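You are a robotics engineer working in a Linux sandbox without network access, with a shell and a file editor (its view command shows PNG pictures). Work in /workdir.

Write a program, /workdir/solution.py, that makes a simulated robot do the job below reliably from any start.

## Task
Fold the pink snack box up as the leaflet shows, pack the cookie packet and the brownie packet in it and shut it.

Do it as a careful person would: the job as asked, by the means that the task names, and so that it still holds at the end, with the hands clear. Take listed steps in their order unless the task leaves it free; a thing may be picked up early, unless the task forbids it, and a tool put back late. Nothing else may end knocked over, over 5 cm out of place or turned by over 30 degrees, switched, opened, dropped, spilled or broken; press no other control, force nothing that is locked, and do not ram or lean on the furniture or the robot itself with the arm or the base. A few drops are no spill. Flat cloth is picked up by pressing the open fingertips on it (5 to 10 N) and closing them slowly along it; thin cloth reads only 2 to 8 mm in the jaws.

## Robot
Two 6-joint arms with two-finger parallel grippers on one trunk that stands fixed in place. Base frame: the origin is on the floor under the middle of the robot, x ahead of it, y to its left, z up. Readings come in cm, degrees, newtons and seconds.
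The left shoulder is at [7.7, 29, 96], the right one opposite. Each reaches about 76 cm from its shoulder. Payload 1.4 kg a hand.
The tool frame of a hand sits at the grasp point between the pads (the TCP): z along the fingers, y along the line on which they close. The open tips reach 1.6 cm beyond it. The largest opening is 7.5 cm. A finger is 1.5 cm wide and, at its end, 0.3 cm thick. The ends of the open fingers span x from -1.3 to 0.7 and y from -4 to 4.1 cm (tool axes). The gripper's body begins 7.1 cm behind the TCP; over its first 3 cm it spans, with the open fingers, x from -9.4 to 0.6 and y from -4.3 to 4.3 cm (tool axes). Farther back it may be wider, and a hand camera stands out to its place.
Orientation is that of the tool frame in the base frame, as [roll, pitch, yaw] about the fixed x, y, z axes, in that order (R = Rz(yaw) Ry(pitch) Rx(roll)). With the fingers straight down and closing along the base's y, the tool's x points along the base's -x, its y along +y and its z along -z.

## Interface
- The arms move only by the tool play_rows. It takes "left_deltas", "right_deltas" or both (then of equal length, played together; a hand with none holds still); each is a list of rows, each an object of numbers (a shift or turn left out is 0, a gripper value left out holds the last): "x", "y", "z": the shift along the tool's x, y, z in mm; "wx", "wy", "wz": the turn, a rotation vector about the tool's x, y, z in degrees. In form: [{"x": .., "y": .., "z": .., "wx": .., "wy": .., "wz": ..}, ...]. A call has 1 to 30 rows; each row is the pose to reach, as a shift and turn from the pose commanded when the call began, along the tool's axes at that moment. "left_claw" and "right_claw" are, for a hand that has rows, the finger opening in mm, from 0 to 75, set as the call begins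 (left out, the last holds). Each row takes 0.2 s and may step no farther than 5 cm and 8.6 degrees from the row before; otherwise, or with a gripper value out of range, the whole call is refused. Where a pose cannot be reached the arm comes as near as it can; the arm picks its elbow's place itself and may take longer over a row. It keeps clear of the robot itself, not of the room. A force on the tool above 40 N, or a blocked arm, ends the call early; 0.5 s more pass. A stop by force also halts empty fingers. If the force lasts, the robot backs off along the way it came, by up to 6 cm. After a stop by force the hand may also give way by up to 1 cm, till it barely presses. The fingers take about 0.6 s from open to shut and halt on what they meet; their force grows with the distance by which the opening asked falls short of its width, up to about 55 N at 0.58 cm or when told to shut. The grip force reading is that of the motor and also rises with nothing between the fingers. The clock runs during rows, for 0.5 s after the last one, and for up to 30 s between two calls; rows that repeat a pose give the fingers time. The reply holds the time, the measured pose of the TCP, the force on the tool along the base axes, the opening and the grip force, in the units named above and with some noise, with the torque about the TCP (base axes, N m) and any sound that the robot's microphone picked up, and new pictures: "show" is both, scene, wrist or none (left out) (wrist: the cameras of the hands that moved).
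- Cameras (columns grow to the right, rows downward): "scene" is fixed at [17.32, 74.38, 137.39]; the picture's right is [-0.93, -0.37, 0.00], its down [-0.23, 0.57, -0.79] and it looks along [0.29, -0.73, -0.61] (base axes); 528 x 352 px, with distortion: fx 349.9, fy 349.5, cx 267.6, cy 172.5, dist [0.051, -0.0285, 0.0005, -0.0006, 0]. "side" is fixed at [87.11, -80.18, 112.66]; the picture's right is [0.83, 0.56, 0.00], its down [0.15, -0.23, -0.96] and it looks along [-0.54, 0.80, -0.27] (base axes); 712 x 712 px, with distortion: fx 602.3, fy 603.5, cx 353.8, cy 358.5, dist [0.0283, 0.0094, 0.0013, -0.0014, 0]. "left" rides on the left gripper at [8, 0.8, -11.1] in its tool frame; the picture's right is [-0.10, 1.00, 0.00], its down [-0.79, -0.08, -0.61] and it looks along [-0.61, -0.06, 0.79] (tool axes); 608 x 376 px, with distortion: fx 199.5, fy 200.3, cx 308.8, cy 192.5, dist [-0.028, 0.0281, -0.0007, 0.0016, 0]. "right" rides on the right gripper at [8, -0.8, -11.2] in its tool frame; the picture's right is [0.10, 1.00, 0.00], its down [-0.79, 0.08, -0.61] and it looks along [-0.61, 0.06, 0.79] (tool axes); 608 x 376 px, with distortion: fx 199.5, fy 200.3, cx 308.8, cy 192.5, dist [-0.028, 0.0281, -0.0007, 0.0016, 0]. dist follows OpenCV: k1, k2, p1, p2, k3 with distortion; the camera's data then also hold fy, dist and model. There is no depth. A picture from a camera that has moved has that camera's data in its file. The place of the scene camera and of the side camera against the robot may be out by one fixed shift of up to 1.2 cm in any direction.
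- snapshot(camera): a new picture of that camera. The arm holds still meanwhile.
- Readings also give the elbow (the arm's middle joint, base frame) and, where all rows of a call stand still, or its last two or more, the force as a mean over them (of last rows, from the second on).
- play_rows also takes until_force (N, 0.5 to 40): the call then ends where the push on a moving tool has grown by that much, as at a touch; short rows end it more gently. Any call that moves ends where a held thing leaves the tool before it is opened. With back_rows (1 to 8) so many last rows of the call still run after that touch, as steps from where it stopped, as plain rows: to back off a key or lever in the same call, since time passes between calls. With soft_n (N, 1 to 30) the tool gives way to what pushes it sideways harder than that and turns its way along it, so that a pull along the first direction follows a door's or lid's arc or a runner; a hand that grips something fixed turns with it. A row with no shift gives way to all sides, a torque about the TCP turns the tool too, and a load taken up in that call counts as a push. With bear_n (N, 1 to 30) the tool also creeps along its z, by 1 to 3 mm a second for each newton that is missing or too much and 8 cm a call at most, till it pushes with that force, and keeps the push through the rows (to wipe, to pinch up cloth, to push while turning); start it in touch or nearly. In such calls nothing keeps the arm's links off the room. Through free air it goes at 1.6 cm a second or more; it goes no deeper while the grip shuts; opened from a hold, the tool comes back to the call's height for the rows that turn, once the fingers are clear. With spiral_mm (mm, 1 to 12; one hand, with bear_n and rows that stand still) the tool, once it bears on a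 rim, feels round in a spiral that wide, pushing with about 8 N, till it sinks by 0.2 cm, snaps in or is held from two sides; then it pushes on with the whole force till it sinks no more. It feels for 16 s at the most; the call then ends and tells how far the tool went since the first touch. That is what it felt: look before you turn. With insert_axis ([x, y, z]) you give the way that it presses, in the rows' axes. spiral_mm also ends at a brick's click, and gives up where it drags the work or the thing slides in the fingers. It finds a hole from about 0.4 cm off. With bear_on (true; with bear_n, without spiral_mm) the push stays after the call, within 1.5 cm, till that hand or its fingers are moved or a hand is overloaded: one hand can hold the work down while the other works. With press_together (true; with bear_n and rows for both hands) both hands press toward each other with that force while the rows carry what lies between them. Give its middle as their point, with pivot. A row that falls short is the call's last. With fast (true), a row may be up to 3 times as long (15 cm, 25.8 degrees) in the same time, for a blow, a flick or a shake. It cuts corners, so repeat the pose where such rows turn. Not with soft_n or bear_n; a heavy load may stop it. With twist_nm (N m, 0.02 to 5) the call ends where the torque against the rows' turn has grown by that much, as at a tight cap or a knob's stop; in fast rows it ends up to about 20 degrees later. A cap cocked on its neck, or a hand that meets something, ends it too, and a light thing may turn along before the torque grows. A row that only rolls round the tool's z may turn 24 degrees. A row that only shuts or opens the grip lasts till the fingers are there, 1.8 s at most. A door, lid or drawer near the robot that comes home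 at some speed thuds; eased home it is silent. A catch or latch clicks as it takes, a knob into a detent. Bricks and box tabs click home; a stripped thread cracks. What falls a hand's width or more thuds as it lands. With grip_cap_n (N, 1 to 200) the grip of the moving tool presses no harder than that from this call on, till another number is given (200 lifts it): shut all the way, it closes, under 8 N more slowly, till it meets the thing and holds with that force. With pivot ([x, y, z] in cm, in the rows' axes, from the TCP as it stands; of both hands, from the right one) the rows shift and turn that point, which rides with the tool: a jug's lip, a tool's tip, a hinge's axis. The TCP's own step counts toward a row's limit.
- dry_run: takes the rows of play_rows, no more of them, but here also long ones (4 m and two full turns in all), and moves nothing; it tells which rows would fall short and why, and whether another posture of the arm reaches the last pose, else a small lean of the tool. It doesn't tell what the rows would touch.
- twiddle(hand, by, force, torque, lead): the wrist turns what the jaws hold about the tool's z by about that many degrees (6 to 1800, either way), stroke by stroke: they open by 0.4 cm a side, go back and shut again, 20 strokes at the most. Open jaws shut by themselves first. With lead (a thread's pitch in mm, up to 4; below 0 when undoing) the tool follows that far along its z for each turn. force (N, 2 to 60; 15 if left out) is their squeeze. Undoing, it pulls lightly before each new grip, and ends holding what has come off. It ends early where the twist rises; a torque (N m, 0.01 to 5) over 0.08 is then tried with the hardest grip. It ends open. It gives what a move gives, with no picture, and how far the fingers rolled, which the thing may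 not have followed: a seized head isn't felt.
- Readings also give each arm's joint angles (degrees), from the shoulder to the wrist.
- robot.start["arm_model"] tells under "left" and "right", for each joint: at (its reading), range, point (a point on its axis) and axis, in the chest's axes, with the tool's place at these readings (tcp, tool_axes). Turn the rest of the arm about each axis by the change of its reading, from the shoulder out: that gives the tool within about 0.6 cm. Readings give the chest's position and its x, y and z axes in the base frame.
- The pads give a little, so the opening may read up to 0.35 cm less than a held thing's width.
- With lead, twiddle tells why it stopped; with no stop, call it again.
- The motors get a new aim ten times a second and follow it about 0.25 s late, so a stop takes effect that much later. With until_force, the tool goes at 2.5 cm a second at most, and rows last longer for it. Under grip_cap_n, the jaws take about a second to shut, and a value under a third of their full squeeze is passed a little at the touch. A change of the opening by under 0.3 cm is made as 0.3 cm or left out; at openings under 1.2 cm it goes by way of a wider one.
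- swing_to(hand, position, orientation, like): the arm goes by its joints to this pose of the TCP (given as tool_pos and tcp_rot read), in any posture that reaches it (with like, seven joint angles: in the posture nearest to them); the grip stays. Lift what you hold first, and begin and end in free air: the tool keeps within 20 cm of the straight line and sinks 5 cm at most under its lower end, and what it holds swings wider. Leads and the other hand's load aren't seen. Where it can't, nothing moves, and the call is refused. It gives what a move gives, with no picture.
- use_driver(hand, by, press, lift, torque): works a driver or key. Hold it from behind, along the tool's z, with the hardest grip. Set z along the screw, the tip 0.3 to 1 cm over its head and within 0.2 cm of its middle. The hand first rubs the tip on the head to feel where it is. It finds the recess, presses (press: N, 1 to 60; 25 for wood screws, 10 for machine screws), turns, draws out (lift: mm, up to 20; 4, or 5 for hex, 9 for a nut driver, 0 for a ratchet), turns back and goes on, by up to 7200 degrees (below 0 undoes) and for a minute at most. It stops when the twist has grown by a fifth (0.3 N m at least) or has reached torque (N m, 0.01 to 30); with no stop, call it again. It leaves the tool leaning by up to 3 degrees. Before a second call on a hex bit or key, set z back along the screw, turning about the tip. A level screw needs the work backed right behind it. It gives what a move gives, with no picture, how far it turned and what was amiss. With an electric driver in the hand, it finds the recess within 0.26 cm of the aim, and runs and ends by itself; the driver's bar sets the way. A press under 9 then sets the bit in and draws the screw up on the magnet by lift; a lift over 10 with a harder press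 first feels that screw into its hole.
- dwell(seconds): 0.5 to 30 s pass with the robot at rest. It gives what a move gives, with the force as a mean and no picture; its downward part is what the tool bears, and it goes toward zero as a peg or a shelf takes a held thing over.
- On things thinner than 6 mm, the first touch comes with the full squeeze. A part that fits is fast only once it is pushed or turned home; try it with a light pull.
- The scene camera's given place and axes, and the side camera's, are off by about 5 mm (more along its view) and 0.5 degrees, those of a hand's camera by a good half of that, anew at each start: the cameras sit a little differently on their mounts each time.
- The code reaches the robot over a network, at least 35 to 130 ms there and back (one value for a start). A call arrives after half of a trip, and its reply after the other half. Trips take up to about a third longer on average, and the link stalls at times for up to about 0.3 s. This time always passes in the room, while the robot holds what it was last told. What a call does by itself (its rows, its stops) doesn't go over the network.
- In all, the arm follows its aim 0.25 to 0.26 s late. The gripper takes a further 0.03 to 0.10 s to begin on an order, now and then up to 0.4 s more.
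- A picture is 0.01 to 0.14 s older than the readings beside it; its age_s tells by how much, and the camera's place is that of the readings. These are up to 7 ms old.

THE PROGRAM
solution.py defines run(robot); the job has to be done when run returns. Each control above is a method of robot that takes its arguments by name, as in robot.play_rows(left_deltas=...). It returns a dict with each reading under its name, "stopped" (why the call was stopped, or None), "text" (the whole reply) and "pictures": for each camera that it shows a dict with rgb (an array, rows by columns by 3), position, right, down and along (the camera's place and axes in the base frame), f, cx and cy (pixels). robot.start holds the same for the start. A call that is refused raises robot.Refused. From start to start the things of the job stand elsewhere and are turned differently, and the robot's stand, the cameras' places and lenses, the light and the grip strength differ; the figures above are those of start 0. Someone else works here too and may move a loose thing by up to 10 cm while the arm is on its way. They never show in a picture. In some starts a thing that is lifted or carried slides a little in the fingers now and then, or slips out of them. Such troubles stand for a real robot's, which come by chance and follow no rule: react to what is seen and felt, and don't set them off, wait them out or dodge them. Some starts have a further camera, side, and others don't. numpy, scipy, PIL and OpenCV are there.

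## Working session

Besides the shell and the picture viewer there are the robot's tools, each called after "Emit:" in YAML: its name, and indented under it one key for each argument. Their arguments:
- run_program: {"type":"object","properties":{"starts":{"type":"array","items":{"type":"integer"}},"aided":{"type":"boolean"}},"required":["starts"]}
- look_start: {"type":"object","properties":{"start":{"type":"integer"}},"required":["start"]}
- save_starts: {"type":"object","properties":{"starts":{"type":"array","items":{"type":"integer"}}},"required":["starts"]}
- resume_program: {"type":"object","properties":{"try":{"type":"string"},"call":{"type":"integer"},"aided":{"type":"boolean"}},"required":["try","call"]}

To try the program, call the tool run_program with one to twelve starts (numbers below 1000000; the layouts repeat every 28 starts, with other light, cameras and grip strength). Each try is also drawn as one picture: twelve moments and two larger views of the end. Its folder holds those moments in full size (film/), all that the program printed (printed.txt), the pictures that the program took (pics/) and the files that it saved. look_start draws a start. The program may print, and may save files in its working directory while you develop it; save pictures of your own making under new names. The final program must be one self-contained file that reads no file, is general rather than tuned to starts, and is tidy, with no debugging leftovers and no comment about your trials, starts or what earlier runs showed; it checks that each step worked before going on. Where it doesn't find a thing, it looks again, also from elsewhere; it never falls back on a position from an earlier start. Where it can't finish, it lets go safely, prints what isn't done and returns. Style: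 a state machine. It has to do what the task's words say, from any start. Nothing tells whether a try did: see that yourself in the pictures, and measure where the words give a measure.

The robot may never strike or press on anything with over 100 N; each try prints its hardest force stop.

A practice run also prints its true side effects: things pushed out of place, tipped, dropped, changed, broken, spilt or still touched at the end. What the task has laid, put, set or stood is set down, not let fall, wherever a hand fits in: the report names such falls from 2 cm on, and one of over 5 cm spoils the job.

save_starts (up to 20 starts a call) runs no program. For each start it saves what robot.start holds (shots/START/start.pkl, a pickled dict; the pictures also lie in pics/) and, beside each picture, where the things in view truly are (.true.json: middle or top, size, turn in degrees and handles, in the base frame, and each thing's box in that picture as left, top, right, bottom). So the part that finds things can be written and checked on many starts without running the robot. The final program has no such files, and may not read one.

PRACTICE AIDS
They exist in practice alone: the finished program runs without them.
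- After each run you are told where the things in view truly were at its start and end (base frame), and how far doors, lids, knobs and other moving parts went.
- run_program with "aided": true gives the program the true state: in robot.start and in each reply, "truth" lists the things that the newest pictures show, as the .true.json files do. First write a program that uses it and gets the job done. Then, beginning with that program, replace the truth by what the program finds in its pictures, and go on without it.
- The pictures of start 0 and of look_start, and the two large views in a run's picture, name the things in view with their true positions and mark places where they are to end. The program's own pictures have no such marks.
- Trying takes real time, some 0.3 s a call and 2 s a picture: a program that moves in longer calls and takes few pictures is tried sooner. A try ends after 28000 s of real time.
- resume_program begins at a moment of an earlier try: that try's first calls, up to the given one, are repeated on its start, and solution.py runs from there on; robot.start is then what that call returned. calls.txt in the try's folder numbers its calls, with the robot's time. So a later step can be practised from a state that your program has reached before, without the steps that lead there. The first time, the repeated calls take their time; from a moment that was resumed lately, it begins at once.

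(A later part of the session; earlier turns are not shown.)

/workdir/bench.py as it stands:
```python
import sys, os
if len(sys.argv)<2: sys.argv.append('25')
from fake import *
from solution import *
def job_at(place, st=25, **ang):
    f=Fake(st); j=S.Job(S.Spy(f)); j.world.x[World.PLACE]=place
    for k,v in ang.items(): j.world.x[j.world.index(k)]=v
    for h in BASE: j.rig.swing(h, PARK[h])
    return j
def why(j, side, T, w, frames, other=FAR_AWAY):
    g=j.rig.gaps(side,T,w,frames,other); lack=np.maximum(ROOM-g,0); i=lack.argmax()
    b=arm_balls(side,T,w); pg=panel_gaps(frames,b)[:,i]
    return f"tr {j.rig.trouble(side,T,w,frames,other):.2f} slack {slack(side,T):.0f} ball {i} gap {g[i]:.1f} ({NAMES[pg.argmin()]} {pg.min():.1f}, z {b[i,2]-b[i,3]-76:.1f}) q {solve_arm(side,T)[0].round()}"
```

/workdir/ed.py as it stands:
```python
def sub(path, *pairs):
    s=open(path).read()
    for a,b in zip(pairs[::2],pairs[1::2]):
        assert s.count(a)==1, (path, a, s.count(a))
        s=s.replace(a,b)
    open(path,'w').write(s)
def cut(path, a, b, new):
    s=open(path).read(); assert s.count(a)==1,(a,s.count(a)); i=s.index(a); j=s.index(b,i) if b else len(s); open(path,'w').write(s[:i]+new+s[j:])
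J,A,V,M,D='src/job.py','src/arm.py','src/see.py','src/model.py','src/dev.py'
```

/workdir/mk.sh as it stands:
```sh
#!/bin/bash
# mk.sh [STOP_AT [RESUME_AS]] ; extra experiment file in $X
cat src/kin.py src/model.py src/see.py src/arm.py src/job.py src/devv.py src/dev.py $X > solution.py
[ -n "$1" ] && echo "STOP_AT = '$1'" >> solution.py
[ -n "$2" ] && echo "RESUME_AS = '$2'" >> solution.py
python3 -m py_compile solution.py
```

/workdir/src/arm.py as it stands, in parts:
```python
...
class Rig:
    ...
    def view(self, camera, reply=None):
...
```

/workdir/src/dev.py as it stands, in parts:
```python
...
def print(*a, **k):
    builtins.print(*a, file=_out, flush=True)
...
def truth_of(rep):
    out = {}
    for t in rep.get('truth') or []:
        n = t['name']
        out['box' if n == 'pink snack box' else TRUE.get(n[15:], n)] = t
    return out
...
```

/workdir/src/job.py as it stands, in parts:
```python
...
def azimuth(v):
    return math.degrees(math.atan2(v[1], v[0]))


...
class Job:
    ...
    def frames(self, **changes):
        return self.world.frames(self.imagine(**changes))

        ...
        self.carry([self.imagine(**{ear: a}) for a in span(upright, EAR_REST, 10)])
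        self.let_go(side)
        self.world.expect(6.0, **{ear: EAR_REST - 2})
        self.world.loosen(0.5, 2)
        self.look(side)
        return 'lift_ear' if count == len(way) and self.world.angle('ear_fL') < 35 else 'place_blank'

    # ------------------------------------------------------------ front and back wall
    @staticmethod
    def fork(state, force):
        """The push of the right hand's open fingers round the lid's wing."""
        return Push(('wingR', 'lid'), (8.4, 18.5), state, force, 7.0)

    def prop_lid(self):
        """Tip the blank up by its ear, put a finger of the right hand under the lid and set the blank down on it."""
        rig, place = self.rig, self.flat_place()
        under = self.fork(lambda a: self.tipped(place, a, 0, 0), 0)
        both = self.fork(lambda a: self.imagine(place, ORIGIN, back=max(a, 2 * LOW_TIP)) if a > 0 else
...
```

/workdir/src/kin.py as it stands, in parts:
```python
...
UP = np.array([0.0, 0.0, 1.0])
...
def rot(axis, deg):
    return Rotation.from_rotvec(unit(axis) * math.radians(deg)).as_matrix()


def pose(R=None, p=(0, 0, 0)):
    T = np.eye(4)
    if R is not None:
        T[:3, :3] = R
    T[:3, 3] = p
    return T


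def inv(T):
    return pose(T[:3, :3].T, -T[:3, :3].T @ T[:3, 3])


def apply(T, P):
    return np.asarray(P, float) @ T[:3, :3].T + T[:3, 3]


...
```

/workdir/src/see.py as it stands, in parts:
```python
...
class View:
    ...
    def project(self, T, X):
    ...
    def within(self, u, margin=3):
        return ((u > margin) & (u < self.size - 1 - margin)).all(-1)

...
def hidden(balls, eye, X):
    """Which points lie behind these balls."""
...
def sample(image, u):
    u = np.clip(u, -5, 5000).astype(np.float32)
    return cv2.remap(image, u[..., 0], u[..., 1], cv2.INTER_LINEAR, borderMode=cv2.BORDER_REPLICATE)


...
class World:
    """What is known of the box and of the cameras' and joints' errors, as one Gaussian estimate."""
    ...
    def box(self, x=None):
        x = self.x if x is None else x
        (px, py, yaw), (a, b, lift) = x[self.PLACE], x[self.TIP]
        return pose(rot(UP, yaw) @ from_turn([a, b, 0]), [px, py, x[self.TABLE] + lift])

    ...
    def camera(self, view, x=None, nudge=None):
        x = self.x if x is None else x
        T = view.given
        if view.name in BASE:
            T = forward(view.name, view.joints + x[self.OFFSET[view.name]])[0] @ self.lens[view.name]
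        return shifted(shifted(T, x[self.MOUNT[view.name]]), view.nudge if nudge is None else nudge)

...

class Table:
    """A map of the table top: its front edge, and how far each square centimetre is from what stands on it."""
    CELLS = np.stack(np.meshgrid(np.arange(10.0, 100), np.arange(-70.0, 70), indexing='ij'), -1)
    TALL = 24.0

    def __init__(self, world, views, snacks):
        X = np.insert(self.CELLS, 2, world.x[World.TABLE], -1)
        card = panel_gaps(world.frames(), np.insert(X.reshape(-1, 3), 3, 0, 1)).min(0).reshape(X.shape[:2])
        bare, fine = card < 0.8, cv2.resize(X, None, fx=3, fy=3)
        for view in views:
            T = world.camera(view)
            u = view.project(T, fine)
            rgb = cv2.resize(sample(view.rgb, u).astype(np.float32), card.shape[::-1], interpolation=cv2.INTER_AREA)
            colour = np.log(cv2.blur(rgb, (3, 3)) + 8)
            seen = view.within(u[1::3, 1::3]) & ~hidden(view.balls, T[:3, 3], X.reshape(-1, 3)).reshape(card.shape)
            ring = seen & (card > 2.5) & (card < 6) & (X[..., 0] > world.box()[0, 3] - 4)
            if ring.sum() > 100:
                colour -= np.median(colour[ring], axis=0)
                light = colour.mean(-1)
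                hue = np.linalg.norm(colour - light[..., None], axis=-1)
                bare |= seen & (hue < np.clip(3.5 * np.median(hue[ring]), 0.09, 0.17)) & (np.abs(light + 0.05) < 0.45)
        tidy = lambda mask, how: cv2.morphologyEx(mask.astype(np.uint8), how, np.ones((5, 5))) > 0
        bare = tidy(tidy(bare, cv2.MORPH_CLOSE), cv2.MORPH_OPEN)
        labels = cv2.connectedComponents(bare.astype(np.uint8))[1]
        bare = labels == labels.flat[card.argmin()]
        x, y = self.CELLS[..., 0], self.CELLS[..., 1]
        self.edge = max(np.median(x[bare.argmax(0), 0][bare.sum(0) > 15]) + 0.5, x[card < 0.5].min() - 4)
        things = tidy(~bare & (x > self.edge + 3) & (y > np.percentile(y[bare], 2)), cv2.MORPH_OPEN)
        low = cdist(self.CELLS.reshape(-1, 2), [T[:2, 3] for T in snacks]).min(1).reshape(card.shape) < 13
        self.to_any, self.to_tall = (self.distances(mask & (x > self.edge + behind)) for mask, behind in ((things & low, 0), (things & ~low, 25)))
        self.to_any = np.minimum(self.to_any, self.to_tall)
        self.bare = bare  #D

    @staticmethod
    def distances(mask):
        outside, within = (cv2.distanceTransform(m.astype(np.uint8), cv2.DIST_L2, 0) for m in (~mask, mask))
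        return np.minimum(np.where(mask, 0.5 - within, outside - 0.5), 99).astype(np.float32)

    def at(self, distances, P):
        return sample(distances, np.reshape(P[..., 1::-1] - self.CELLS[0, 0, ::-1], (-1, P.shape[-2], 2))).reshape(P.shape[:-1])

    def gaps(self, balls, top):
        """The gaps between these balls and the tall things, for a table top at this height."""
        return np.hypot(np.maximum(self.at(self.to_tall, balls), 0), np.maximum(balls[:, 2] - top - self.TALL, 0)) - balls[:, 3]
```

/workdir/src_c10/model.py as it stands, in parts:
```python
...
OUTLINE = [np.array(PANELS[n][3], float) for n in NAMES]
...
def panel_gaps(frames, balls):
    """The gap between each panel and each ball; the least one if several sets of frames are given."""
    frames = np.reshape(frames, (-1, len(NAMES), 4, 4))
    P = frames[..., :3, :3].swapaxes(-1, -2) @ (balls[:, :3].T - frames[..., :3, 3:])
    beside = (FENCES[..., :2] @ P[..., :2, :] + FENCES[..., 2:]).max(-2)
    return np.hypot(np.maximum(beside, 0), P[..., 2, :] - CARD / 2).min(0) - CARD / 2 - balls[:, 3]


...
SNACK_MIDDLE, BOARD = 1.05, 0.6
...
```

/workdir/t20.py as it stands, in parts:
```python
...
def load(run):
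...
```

```bash
cd /workdir
sed -n 95,183p src/model.py; cat t18.py | head -40; python3 - <<'EOF'
import json,glob
for s in range(28):
    t={}
    for f in glob.glob(f'/workdir/shots/{s}/pics/*.true.json'):
        d=json.load(open(f)); d=d if isinstance(d,list) else d.get('things',d)
        for x in d: t[x['name']]=x
    b=t.get('snack board'); c=t.get('cookie packet'); r=t.get('brownie packet')
    if b and c and r: print(s,b['centre'],b['yaw'],[round((c['centre'][i]+r['centre'][i])/2-b['centre'][i],1) for i in (0,1)],c['yaw'],r['yaw'],round(((c['centre'][0]-r['centre'][0])**2+(c['centre'][1]-r['centre'][1])**2)**.5,1), t['pink snack box']['centre'][:2],t['pink snack box']['yaw'])
    else: print(s,list(t)[:3])
EOF
```

```text
RIM_PANEL, RIM_POINT, RIM_NORMAL, RIM_JOINED, RIM_SLOT = _edge_points()


def _face_points():
    """Points on the panels' faces, just inside their rims: panel and place."""
    keep = np.nonzero(~RIM_SLOT)[0][::3]
    return RIM_PANEL[keep], RIM_POINT[keep] - 0.3 * RIM_NORMAL[keep]


FACE_PANEL, FACE_POINT = _face_points()


def first_hit(frames, eye, targets):
    """Along the rays from the eye through the targets: the first panel met, and at what share of the way."""
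    share = np.full(len(targets), np.inf)
    panel = np.full(len(targets), -1)
    for k, F in enumerate(frames):
        e = (eye - F[:3, 3]) @ F[:3, :3]
        d = (targets - eye) @ F[:3, :3]
        for z in (0.0, CARD):
            s = (z - e[2]) / np.where(np.abs(d[:, 2]) < 1e-9, 1e-9, d[:, 2])
            P = e[:2] + d[:, :2] * s[:, None]
            i = np.nonzero((s > 0) & (s < share) & (P > OUTLINE[k].min(0)).all(1) & (P < OUTLINE[k].max(0)).all(1))[0]
            i = i[inside(OUTLINE[k], P[i])]
            share[i], panel[i] = s[i], k
    return panel, share


def _fences():
    """For each panel, the lines (normal, offset) of its convex hull, padded to one length."""
    fences = []
    for outline in OUTLINE:
        a = cv2.convexHull(outline.astype(np.float32))[:, 0].astype(float)
        n = (np.roll(a, -1, 0) - a)[:, ::-1] * (1, -1)
        n *= np.sign(((a - a.mean(0)) * n).sum(1))[:, None] / np.linalg.norm(n, axis=1, keepdims=True)
        fences.append(np.resize(np.c_[n, -(a * n).sum(1)], (12, 3)))
    return np.array(fences)


FENCES = _fences()


def panel_gaps(frames, balls):
    """The gap between each panel and each ball; the least one if several sets of frames are given."""
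    frames = np.reshape(frames, (-1, len(NAMES), 4, 4))
    P = frames[..., :3, :3].swapaxes(-1, -2) @ (balls[:, :3].T - frames[..., :3, 3:])
    beside = (FENCES[..., :2] @ P[..., :2, :] + FENCES[..., 2:]).max(-2)
    return np.hypot(np.maximum(beside, 0), P[..., 2, :] - CARD / 2).min(0) - CARD / 2 - balls[:, 3]


# ---------------------------------------------------------------- the packets
SNACKS = ('cookie', 'brownie')
SNACK_OUTLINE = np.array([(-2.6, -5.0), (2.6, -5.0), (2.6, 5.0), (-2.6, 5.0)])
SNACK_BALLS = np.array([(x, y, 0, 1.2) for x in (-1.5, 1.5) for y in (-3.9, -1.3, 1.3, 3.9)])
SNACK_MIDDLE, BOARD = 1.05, 0.6


def carried(T, balls):
    return np.c_[apply(T, balls[:, :3]), balls[:, 3]]


# ---------------------------------------------------------------- the hand
FINGER_BALLS, CAMERA_RADIUS = 48, 1.7


@functools.lru_cache(None)
def hand_balls(opening):
    """Balls (x, y, z, radius in the tool frame) that cover the fingers, the gripper and its camera."""
    balls = []
    for sign in (-1, 1):
        for z, xs, r in ((1.4, (0.4, -0.4), 0.22), (0.7, (0.45, -0.2, -0.8), 0.25), (0.0, (0.5, -0.4, -1.2), 0.28),
                         (-0.8, (0.55, -0.5, -1.6), 0.38), (-1.8, (0.5, -0.8, -2.0), 0.6),
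                         (-3.0, (0.3, -1.2, -2.6), 0.85), (-4.4, (0.1, -1.8, -3.7), 1.15),
                         (-5.8, (0.0, -2.5, -5.0, -7.5), 1.2)):
            balls += [(x, sign * (opening / 2 + r), z, r) for x in xs]
    balls += [(x, y, -7.9, 1.6) for x in (-0.6, -3.1, -5.7, -8.2) for y in (-3.3, -1.1, 1.1, 3.3)]
    balls += [(-4.4, 0, z, 3.4) for z in (-11, -14, -16.7)]
    balls += [(x, 0, -11.5, 0.8) for x in (0.5, 2.5, 4.5, 6.3)] + [(8.2, 0, -11.4, CAMERA_RADIUS)]
    return np.array(balls)


def arm_balls(side, T, opening):
    """The hand's balls and those of the arm's links, in the base frame."""
    hand = hand_balls(round(float(opening), 1))
    S, E, P, W = solve_arm(side, T)[2]
    links = [(*(W + (P - W) * s), 3.8) for s in (0.5, 1.0)]
    links += [(*(P + (E - P) * s), 3.8) for s in np.linspace(0.15, 1, 7)]
    links += [(*(E + (S - E) * s), 4.5) for s in np.linspace(0.15, 1, 6)]
    return np.vstack([carried(T, hand), links])
import sys; sys.argv=['x','25']
from bench import *
import time
edges={0:26,1:30,2:32,3:26,4:31,5:31,6:26,7:26,8:36,9:25,10:21,11:24,12:26,13:37,14:33,15:25,16:26,17:26,18:26,19:26,20:24,21:22,22:23,23:32,24:26,25:32,26:31,27:29}
tiles=[]
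for st in range(28):
    f=Fake(st); g=S.Rig(f); W=g.world
    t={a['name']:a for c in ('scene','left','right','side') if os.path.exists(f'shots/{st}/pics/000_{c}.true.json') for a in json.load(open(f'shots/{st}/pics/000_{c}.true.json'))['things']}
    V={c:View(c,p) for c,p in f.start['pictures'].items() if c!='side'}
    for c,v in V.items():
        v.balls=g.balls()
        if c in BASE: v.joints=g.arms[c].joints
    T,sh=W.locate([V['scene']],'box',pose(None,(48,8,76.2)),52,0.6,range(0,360,4))
    for i,v,s in zip(range(37,40),(*T[:2,3],math.degrees(math.atan2(T[1,0],T[0,0]))),(3,3,4)): W.forget(i,v,s)
    line=f'{st} {sh:.2f}'; b=t['pink snack box']
    for c in ('scene','left','right'):
        fit=W.fit([V[c]],12)
        if fit['share']>0.6: W.accept(fit,[V[c]])
        line+=f" | {fit['share']:.2f} n{fit['seen'].sum():.0f} {(W.x[37:39]-b['centre'][:2]).round(1)}"
        if fit['share']<=0.6: del V[c]
    sn=[pose(None,t[n+' packet']['centre']) for n in SNACKS]
    t0=time.time(); tb=Table(W,list(V.values()),sn)
    print(line,'edge',tb.edge,edges[st],f'{time.time()-t0:.1f}')
    im=np.zeros(tb.bare.shape+(3,),np.uint8); im[tb.bare]=(200,120,0); im[tb.to_any<0]=(0,200,0); im[tb.to_tall<0]=(0,0,220); im[int(tb.edge-10),::2]=255
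    im=cv2.resize(im[::-1,::-1],None,fx=2,fy=2,interpolation=0); cv2.putText(im,str(st),(3,14),0,0.5,(255,255,255),1)
    B=W.box()
    for o in OUTLINE: P=apply(B,np.c_[o,[0]*len(o)]); cv2.polylines(im,[np.round(np.c_[(69.5-P[:,1])*2,(99.5-P[:,0])*2]).astype(np.int32)],True,(200,160,255))
    tiles.append(im)
cv2.imwrite('v/a.png',np.vstack([np.hstack(tiles[i:i+7]) for i in range(0,28,7)]))
0 ['pink snack box', 'cookie packet', 'pink snack box inside']
1 ['pink snack box', 'cookie packet', 'pink snack box inside']
2 ['pink snack box', 'cookie packet', 'pink snack box inside']
3 ['pink snack box', 'cookie packet', 'pink snack box inside']
4 ['pink snack box', 'cookie packet', 'pink snack box inside']
5 [50.0, -9.4, 76.3] -96.0 [0.0, 0.1] -96.0 -96.0 8.8 [54.2, 29.5] 158.0
6 ['pink snack box', 'cookie packet', 'pink snack box inside']
7 ['pink snack box', 'cookie packet', 'pink snack box inside']
8 ['pink snack box', 'cookie packet', 'pink snack box inside']
9 ['pink snack box', 'cookie packet', 'pink snack box inside']
10 ['pink snack box', 'cookie packet', 'pink snack box inside']
11 ['pink snack box', 'cookie packet', 'pink snack box inside']
12 ['pink snack box', 'cookie packet', 'pink snack box inside']
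13 ['pink snack box', 'cookie packet', 'pink snack box inside']
14 ['pink snack box', 'cookie packet', 'pink snack box inside']
15 [47.9, -17.9, 76.3] 40.0 [0.0, 0.0] 40.0 40.0 8.8 [40.6, 13.0] -116.0
16 ['pink snack box', 'cookie packet', 'pink snack box inside']
17 [41.3, -17.0, 76.3] 144.0 [-0.0, 0.0] 144.0 144.0 8.8 [40.1, 16.3] -98.0
18 ['pink snack box', 'cookie packet', 'pink snack box inside']
19 ['pink snack box', 'cookie packet', 'pink snack box inside']
20 ['pink snack box', 'cookie packet', 'pink snack box inside']
21 ['pink snack box', 'cookie packet', 'pink snack box inside']
22 ['pink snack box', 'cookie packet', 'pink snack box inside']
23 ['pink snack box', 'cookie packet', 'pink snack box inside']
24 ['pink snack box', 'cookie packet', 'pink snack box inside']
25 ['pink snack box', 'cookie packet', 'pink snack box inside']
26 ['pink snack box', 'cookie packet', 'pink snack box inside']
27 ['pink snack box', 'cookie packet', 'pink snack box inside']
```

```bash
cd /workdir && python3 - <<'EOF'
from ed import *
cut(V, "class Table:", "    @staticmethod\n    def distances", '''class Table:
    """A map of the table top: its front edge, and how far each square centimetre is from what stands on it."""
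    CELLS = np.stack(np.meshgrid(np.arange(10.0, 100), np.arange(-70.0, 70), indexing='ij'), -1)
    TALL = 24.0

    def __init__(self, world, views, board):
        X = np.insert(self.CELLS, 2, world.x[World.TABLE], -1)
        x, y = X[..., 0], X[..., 1]
        card = panel_gaps(world.frames(), np.insert(X.reshape(-1, 3), 3, 0, 1)).min(0).reshape(x.shape)
        around = (card > 2.5) & (card < 6) & (x > world.box()[0, 3] - 4)
        votes = np.array([self.cloth(view, world.camera(view), X, around) for view in views]) * (card > 1.5)
        rows = (votes.sum(0) / np.maximum(np.abs(votes).sum(0), 1))[:, np.abs(y[0] - 15) < 35].sum(1)
        steps = np.convolve(rows, np.r_[np.ones(5), -np.ones(5)], 'same')[:35]
        self.edge = x[steps.argmax(), 0]
        tidy = lambda mask, how: cv2.morphologyEx(mask.astype(np.uint8), how, np.ones((5, 5))) > 0
        bare = tidy(tidy((votes > 0).any(0) | (card < 1.5), cv2.MORPH_CLOSE), cv2.MORPH_OPEN)
        labels = cv2.connectedComponents(bare.astype(np.uint8))[1]
        bare = labels == labels.flat[card.argmin()]
        tall = tidy(~bare & (y > np.percentile(y[bare], 2)), cv2.MORPH_OPEN) & (x > self.edge + 25)
        beside = np.abs(apply(inv(board), X)[..., :2]) - BOARD_HALF
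        self.to_board = (np.linalg.norm(np.maximum(beside, 0), axis=-1) + np.minimum(beside.max(-1), 0)).astype(np.float32)
        self.to_tall = self.distances(tall & (self.to_board > 5))
        self.bare, self.steps, self.votes = bare, steps, votes  #D

    @staticmethod
    def cloth(view, T, X, around):
        """1 where this view shows the colour and the pattern of the table cloth, -1 where something else."""
        size, u = X.shape[1::-1], view.project(T, cv2.resize(X, None, fx=3, fy=3))
        coarse = lambda image: cv2.blur(cv2.resize(image, size, interpolation=cv2.INTER_AREA), (3, 3))
        rgb = sample(view.rgb, u).astype(np.float32)
        light = np.log(rgb.sum(-1) + 24)
        pattern = np.abs(cv2.GaussianBlur(light, (0, 0), 0.7) - cv2.GaussianBlur(light, (0, 0), 2.2))
        u = u[1::3, 1::3]
        seen = view.within(u) & ~hidden(view.balls, T[:3, 3], X.reshape(-1, 3)).reshape(around.shape)
        sharp = np.minimum(*(np.linalg.norm(np.gradient(u, axis=i), axis=-1) for i in (0, 1))) > 2
        around = around & seen
        if around.sum() < 100:
            return 0 * seen
        colour = np.log(coarse(rgb) + 8)
        colour -= np.median(colour[around], axis=0)
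        light = colour.mean(-1)
        hue = np.linalg.norm(colour - light[..., None], axis=-1)
        alike = (hue < np.clip(3.5 * np.median(hue[around]), 0.09, 0.17)) & (np.abs(light + 0.05) < 0.45)
        patterned = coarse((pattern > 0.4 * np.median(coarse(pattern)[around])).astype(np.float32)) > 0.4
        return seen * np.where(alike & patterned, 1, -1 * sharp)

''')
sub(M, "SNACK_MIDDLE, BOARD = 1.05, 0.6", "SNACK_MIDDLE, BOARD, BOARD_HALF = 1.05, 0.6, np.array([8.5, 7.0])")
EOF
./mk.sh; cat > t22.py <<'EOF'
from t20 import *
import time
tiles=[]
edges={0:26,1:30.5,2:32,3:26,4:31,5:31,6:26,7:26,8:35.5,9:25,10:21,11:24,12:26,13:35.5,14:33,15:25,16:26,17:26,18:26,19:26,20:24,21:22,22:23,23:32,24:26,25:32,26:31,27:29}
for st in (0,1,2,6,8,9,10,13,16,17,22,27):
    j,W,V,L=load(f'034_start{st}'); a,b=[T[:3,3] for T in j.snacks.values()]
    board=pose(rot(UP,azimuth(b-a)),(a+b)/2); t={k:v for e in L[:20] for k,v in S.truth_of(e).items()}
    c,r=t['cookie packet'],t['brownie packet']; true=pose(rot(UP,c['yaw']),(np.array(c['centre'])+r['centre'])/2)
    t0=time.time(); tb=Table(W,V,board); off=W.x[37:39]-t['box']['centre'][:2]
    print(st,'edge',tb.edge,edges[st],len(V),'steps',np.sort(tb.steps)[-1].round(),'board err',(board[:2,3]-true[:2,3]-off).round(1),round((azimuth(b-a)-c['yaw']+90)%180-90), 'yaws',[round((azimuth(T[:,0])-c['yaw']+90)%180-90) for T in j.snacks.values()],f'{time.time()-t0:.1f}')
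    im=np.zeros(tb.bare.shape+(3,),np.uint8); im[tb.bare]=(200,120,0); im[tb.to_board<0]=(0,200,0); im[tb.to_tall<0]=(0,0,220); im[int(tb.edge-10),::2]=255
    v=tb.votes.sum(0)/np.maximum(np.abs(tb.votes).sum(0),1); v=np.repeat((v*120+128).astype(np.uint8)[...,None],3,-1)
    im=cv2.resize(np.vstack([im[::-1,::-1],v[::-1,::-1]]),None,fx=2,fy=2,interpolation=0); cv2.putText(im,str(st),(3,14),0,0.5,(255,255,255),1)
    B=W.box()
    for o in OUTLINE: P=apply(B,np.c_[o,[0]*len(o)]); cv2.polylines(im,[np.round(np.c_[(69.5-P[:,1])*2,(99.5-P[:,0])*2]).astype(np.int32)],True,(200,160,255))
    tiles.append(im)
cv2.imwrite('v/a.png',np.vstack([np.hstack(tiles[i:i+6]) for i in range(0,12,6)]))
EOF
python3 t22.py
```

```text
0 edge 27.0 26 10 steps 465.0 board err [-0.  1.] 3 yaws [0, 0] 1.0
1 edge 29.0 30.5 10 steps 322.0 board err [-0.5  0.3] -4 yaws [-4, -4] 0.8
2 edge 29.0 32 10 steps 438.0 board err [-0.3  0.6] 0 yaws [-3, -3] 0.7
6 edge 27.0 26 10 steps 354.0 board err [-0.3  0.4] 4 yaws [3, 3] 0.9
8 edge 35.0 35.5 13 steps 326.0 board err [ 0.7 -0.2] -4 yaws [-6, 6] 1.4
9 edge 27.0 25 10 steps 304.0 board err [-0.4  0.4] -2 yaws [1, 1] 0.9
10 edge 20.0 21 10 steps 456.0 board err [-0.2 -0. ] 3 yaws [-3, 9] 0.8
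13 edge 35.0 35.5 10 steps 426.0 board err [0.1 0.4] 2 yaws [2, 2] 0.9
16 edge 25.0 26 10 steps 445.0 board err [-0.3  0.3] 1 yaws [4, -8] 1.0
17 edge 26.0 26 10 steps 463.0 board err [0.  0.7] -3 yaws [0, 0] 1.0
22 edge 21.0 23 10 steps 469.0 board err [-0.3  0.2] 6 yaws [2, 2] 0.9
27 edge 30.0 29 10 steps 408.0 board err [-0.1  0.1] 3 yaws [2, 2] 0.7
```

View /workdir/v/a.png

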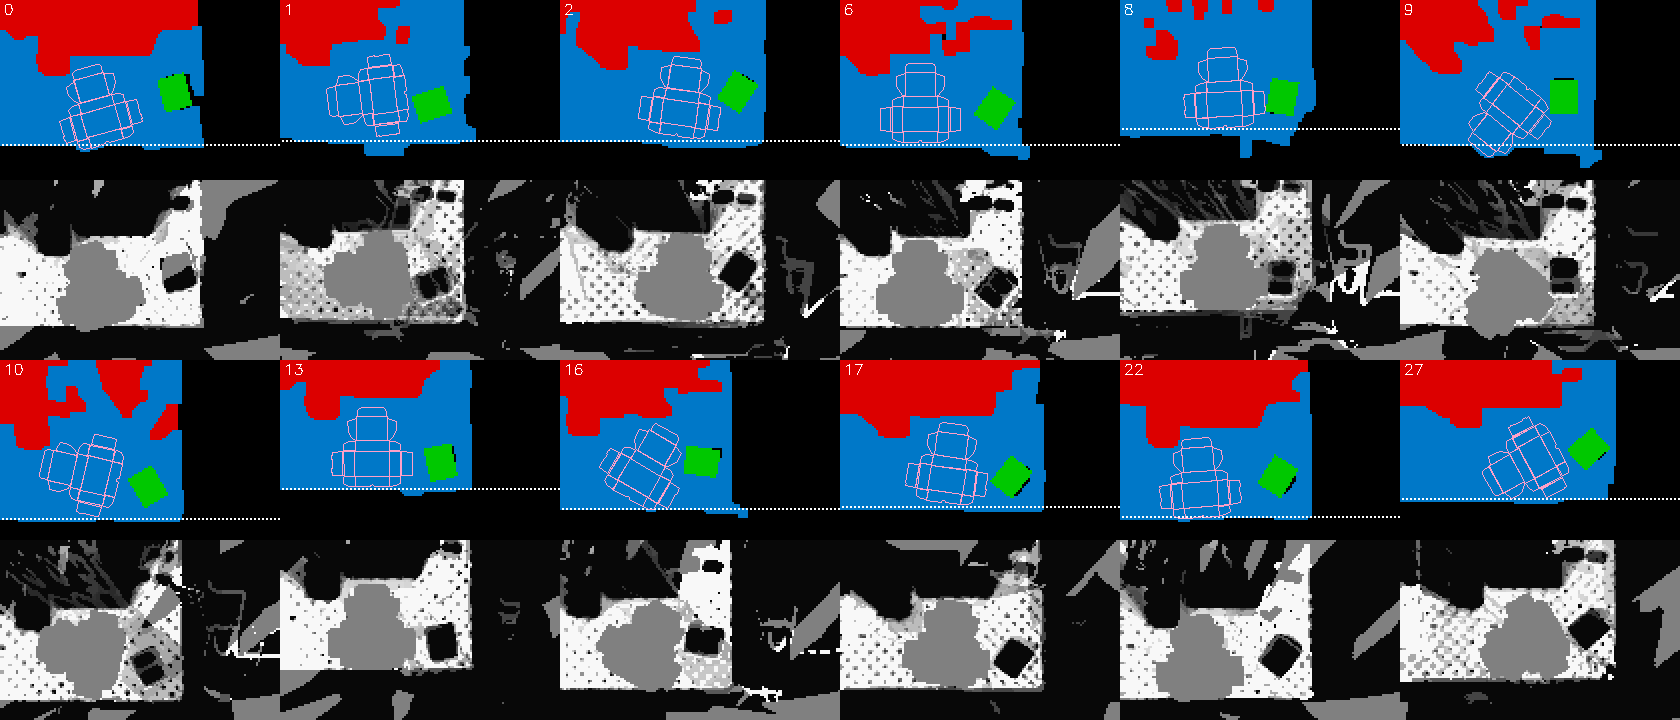

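```bash
cd /workdir && python3 - <<'EOF'
from ed import *
sub(V, """        votes = np.array([self.cloth(view, world.camera(view), X, around) for view in views]) * (card > 1.5)
        rows = (votes.sum(0) / np.maximum(np.abs(votes).sum(0), 1))[:, np.abs(y[0] - 15) < 35].sum(1)
        steps = np.convolve(rows, np.r_[np.ones(5), -np.ones(5)], 'same')[:35]
        self.edge = x[steps.argmax(), 0]
""", """        votes = np.array([self.cloth(view, world.camera(view), X, around) for view in views]) * (card > 1.5)
        cloth = votes.sum(0) / np.maximum(np.abs(votes).sum(0), 1)
        steps = np.convolve(cloth[:, np.abs(y[0] - 15) < 35].sum(1), np.r_[np.ones(5), -np.ones(5)], 'same')
        self.edge = x[steps[:35].argmax(), 0]
""", "tidy((votes > 0).any(0) | (card < 1.5), cv2.MORPH_CLOSE)", "tidy((votes > 0).any(0) & (cloth > -0.45) | (card < 1.5), cv2.MORPH_CLOSE)")
EOF
./mk.sh; python3 t22.py | cut -c1-30 | tr '\n' '|'; cat fake.py bench.py
```

```text
0 edge 27.0 26 10 steps 465.0 |1 edge 29.0 30.5 10 steps 322.|2 edge 29.0 32 10 steps 438.0 |6 edge 27.0 26 10 steps 354.0 |8 edge 35.0 35.5 13 steps 326.|9 edge 27.0 25 10 steps 304.0 |10 edge 20.0 21 10 steps 456.0|13 edge 35.0 35.5 10 steps 426|16 edge 25.0 26 10 steps 445.0|17 edge 26.0 26 10 steps 463.0|22 edge 21.0 23 10 steps 469.0|27 edge 30.0 29 10 steps 408.0|# kinematic stand-in: checks that a program runs and that its poses are reachable
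import pickle, sys, json, numpy as np, os
os.environ.setdefault('ST', sys.argv[1])
import solution as S
from scipy.spatial.transform import Rotation
RIG=[]
_init=S.Rig.__init__
def init(s,r): _init(s,r); RIG.append(s)
S.Rig.__init__=init
class Fake:
    class Refused(Exception): pass
    def __init__(s,st):
        s.start=pickle.load(open(f'shots/{st}/start.pkl','rb'))
        s.start['truth']=json.load(open(f'shots/{st}/pics/000_scene.true.json'))['things']
        s.r=dict(s.start); s.T={h:S.read_pose(s.r,h) for h in S.BASE}; s.t=0; s.n=0
        s.lens={h:S.inv(s.T[h])@S.View(h,s.r['pictures'][h]).given for h in S.BASE}
    def rep(s):
        for h,T in s.T.items(): s.r[h+'_tool_pos']=T[:3,3].tolist(); s.r[h+'_tcp_rot']=Rotation.from_matrix(T[:3,:3]).as_euler('xyz',degrees=True).tolist()
        s.r['time']=s.t; s.n+=1; return dict(s.r)
    def play_rows(s,**k):
        P={}
        for h in S.BASE:
            if h+'_deltas' in k:
                P[h]=[s.T[h]@S.pose(S.from_turn([r['wx'],r['wy'],r['wz']]),np.array([r['x'],r['y'],r['z']])/10) for r in k[h+'_deltas']]
                w=min(P[h],key=lambda T:S.slack(h,T))
                if S.slack(h,w)<2: print('call',s.n+1,h,'slack',round(S.slack(h,w),1),S.solve_arm(h,w)[0].round())
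                s.T[h]=P[h][-1]; n=len(P[h])
            if h+'_claw' in k: s.r[h+'_gripper_width']=max(k[h+'_claw']/10, 5.0 if k.get('grip_cap_n')==S.SNACK_GRIP else 0.5 if k.get('grip_cap_n')==20 else 0.2)
        s.r['text']='click click' if k.get('grip_cap_n')==6 else ''
        g=99;lo=99;sh=99;pk=99
        for i in range(n):
            a,b=(S.arm_balls(h,P[h][i] if h in P else s.T[h],s.r[h+'_gripper_width']) for h in S.BASE)
            g=min(g,(np.linalg.norm(a[:,None,:3]-b[None,:,:3],axis=-1)-a[:,3:]-b[:,3]).min())
            th=RIG[-1].things if RIG else []
            if len(th): pk=min(pk,(S.cdist(np.vstack([a,b])[:,:3],th[:,:3])-th[:,3]-np.vstack([a,b])[:,3:]).min())
            c=np.vstack([a[48:-8],b[48:-8]]); lo=min(lo,(c[:,2]-c[:,3]-76).min())
            sh=min(sh,(np.hypot(np.maximum(c[:,0]-14,0),np.maximum(c[:,2]-89.5,0))-c[:,3]).min())
        if g<1 or lo<0.5 or sh<1.5 or pk<0.7: print('call',s.n+1,'arms gap %.1f table %.1f shelf %.1f packets %.1f'%(g,lo,sh,pk))
        s.t+=0.2*n+0.6; return s.rep()
    def swing_to(s,hand,position,orientation):
        s.T[hand]=S.pose(Rotation.from_euler('xyz',orientation,degrees=True).as_matrix(),position); return s.rep()
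    def snapshot(s,camera):
        p=dict(s.start['pictures'][camera]); p['rgb']=p['rgb']*0; s.t+=0.2
        if camera in S.BASE:
            C=s.T[camera]@s.lens[camera]; p.update(position=C[:3,3],right=C[:3,0],down=C[:3,1],along=C[:3,2])
        s.n+=1; return dict(pictures={camera:p},text='',stopped=None,truth=s.start['truth'])
    def dwell(s,seconds): s.t+=seconds; return s.rep()
S.Arm.give=lambda *a:0
S.Arm.lag=lambda *a:np.zeros(6)
def touch(self,side,step,way=None): self.move({side:step}); return 0.0
S.Rig.touch=touch
S.Rig.look=lambda g,*c,**k:({'share':1.0,'seen':np.full(17,30.),'agreed':np.full(17,30.)},[g.view(x) for x in c])
S.Job.spot=lambda *a:True
import glob
EDGES=[26,30,32,26,31,31,26,26,36,25,21,24,26,37,33,25,26,26,26,26,24,22,23,32,26,32,31,29]
def things(st): return {t['name']:t for f in glob.glob(f'shots/{st}/pics/*.true.json') for t in json.load(open(f))['things']}
def map_table(j):
    st=int(os.environ['ST'])%28; t=things(st); e=EDGES[st]
    j.snacks={n:S.pose(S.rot(S.UP,t[n+' packet']['yaw']),t[n+' packet']['centre']) for n in S.SNACKS}; j.mind_snacks()
    V=j.sights[:3]
    for v in V[:]:
        fit=j.world.fit([v],12)
        if fit['share']>0.7: j.world.accept(fit,[v])
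        else: V.remove(v)
    tb=j.rig.table=S.Table(j.world,V,j.snacks.values()); tb.edge=e; j.sights=[]
    x,y=np.moveaxis(tb.CELLS,-1,0); a,b=(complex(*T[:2,3]) for T in j.snacks.values()); Q=(x+1j*y-(a+b)/2)/((a-b)/abs(a-b))
    tb.to_tall=tb.distances((tb.to_tall<0)&((y>22)&(y<62)|(x>e+45)&(y>-20))); tb.to_any=np.minimum(tb.to_tall,tb.distances((abs(Q.real)<8.7)&(abs(Q.imag)<7.2)))
    j.world.x[:36]=0; j.world.x[36]=76; b=t['pink snack box']; j.world.x[37:40]=(*b['centre'][:2],b['yaw'])
    return 'lift_ear'
S.Job.map_table=map_table
if __name__=="__main__":
    f=Fake(int(sys.argv[1])%28); S.run(f); print("time",round(f.t),"calls",f.n)
import sys, os
if len(sys.argv)<2: sys.argv.append('25')
from fake import *
from solution import *
def job_at(place, st=25, **ang):
    f=Fake(st); j=S.Job(S.Spy(f)); j.world.x[World.PLACE]=place
    for k,v in ang.items(): j.world.x[j.world.index(k)]=v
    for h in BASE: j.rig.swing(h, PARK[h])
    return j
def why(j, side, T, w, frames, other=FAR_AWAY):
    g=j.rig.gaps(side,T,w,frames,other); lack=np.maximum(ROOM-g,0); i=lack.argmax()
    b=arm_balls(side,T,w); pg=panel_gaps(frames,b)[:,i]
    return f"tr {j.rig.trouble(side,T,w,frames,other):.2f} slack {slack(side,T):.0f} ball {i} gap {g[i]:.1f} ({NAMES[pg.argmin()]} {pg.min():.1f}, z {b[i,2]-b[i,3]-76:.1f}) q {solve_arm(side,T)[0].round()}"
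```

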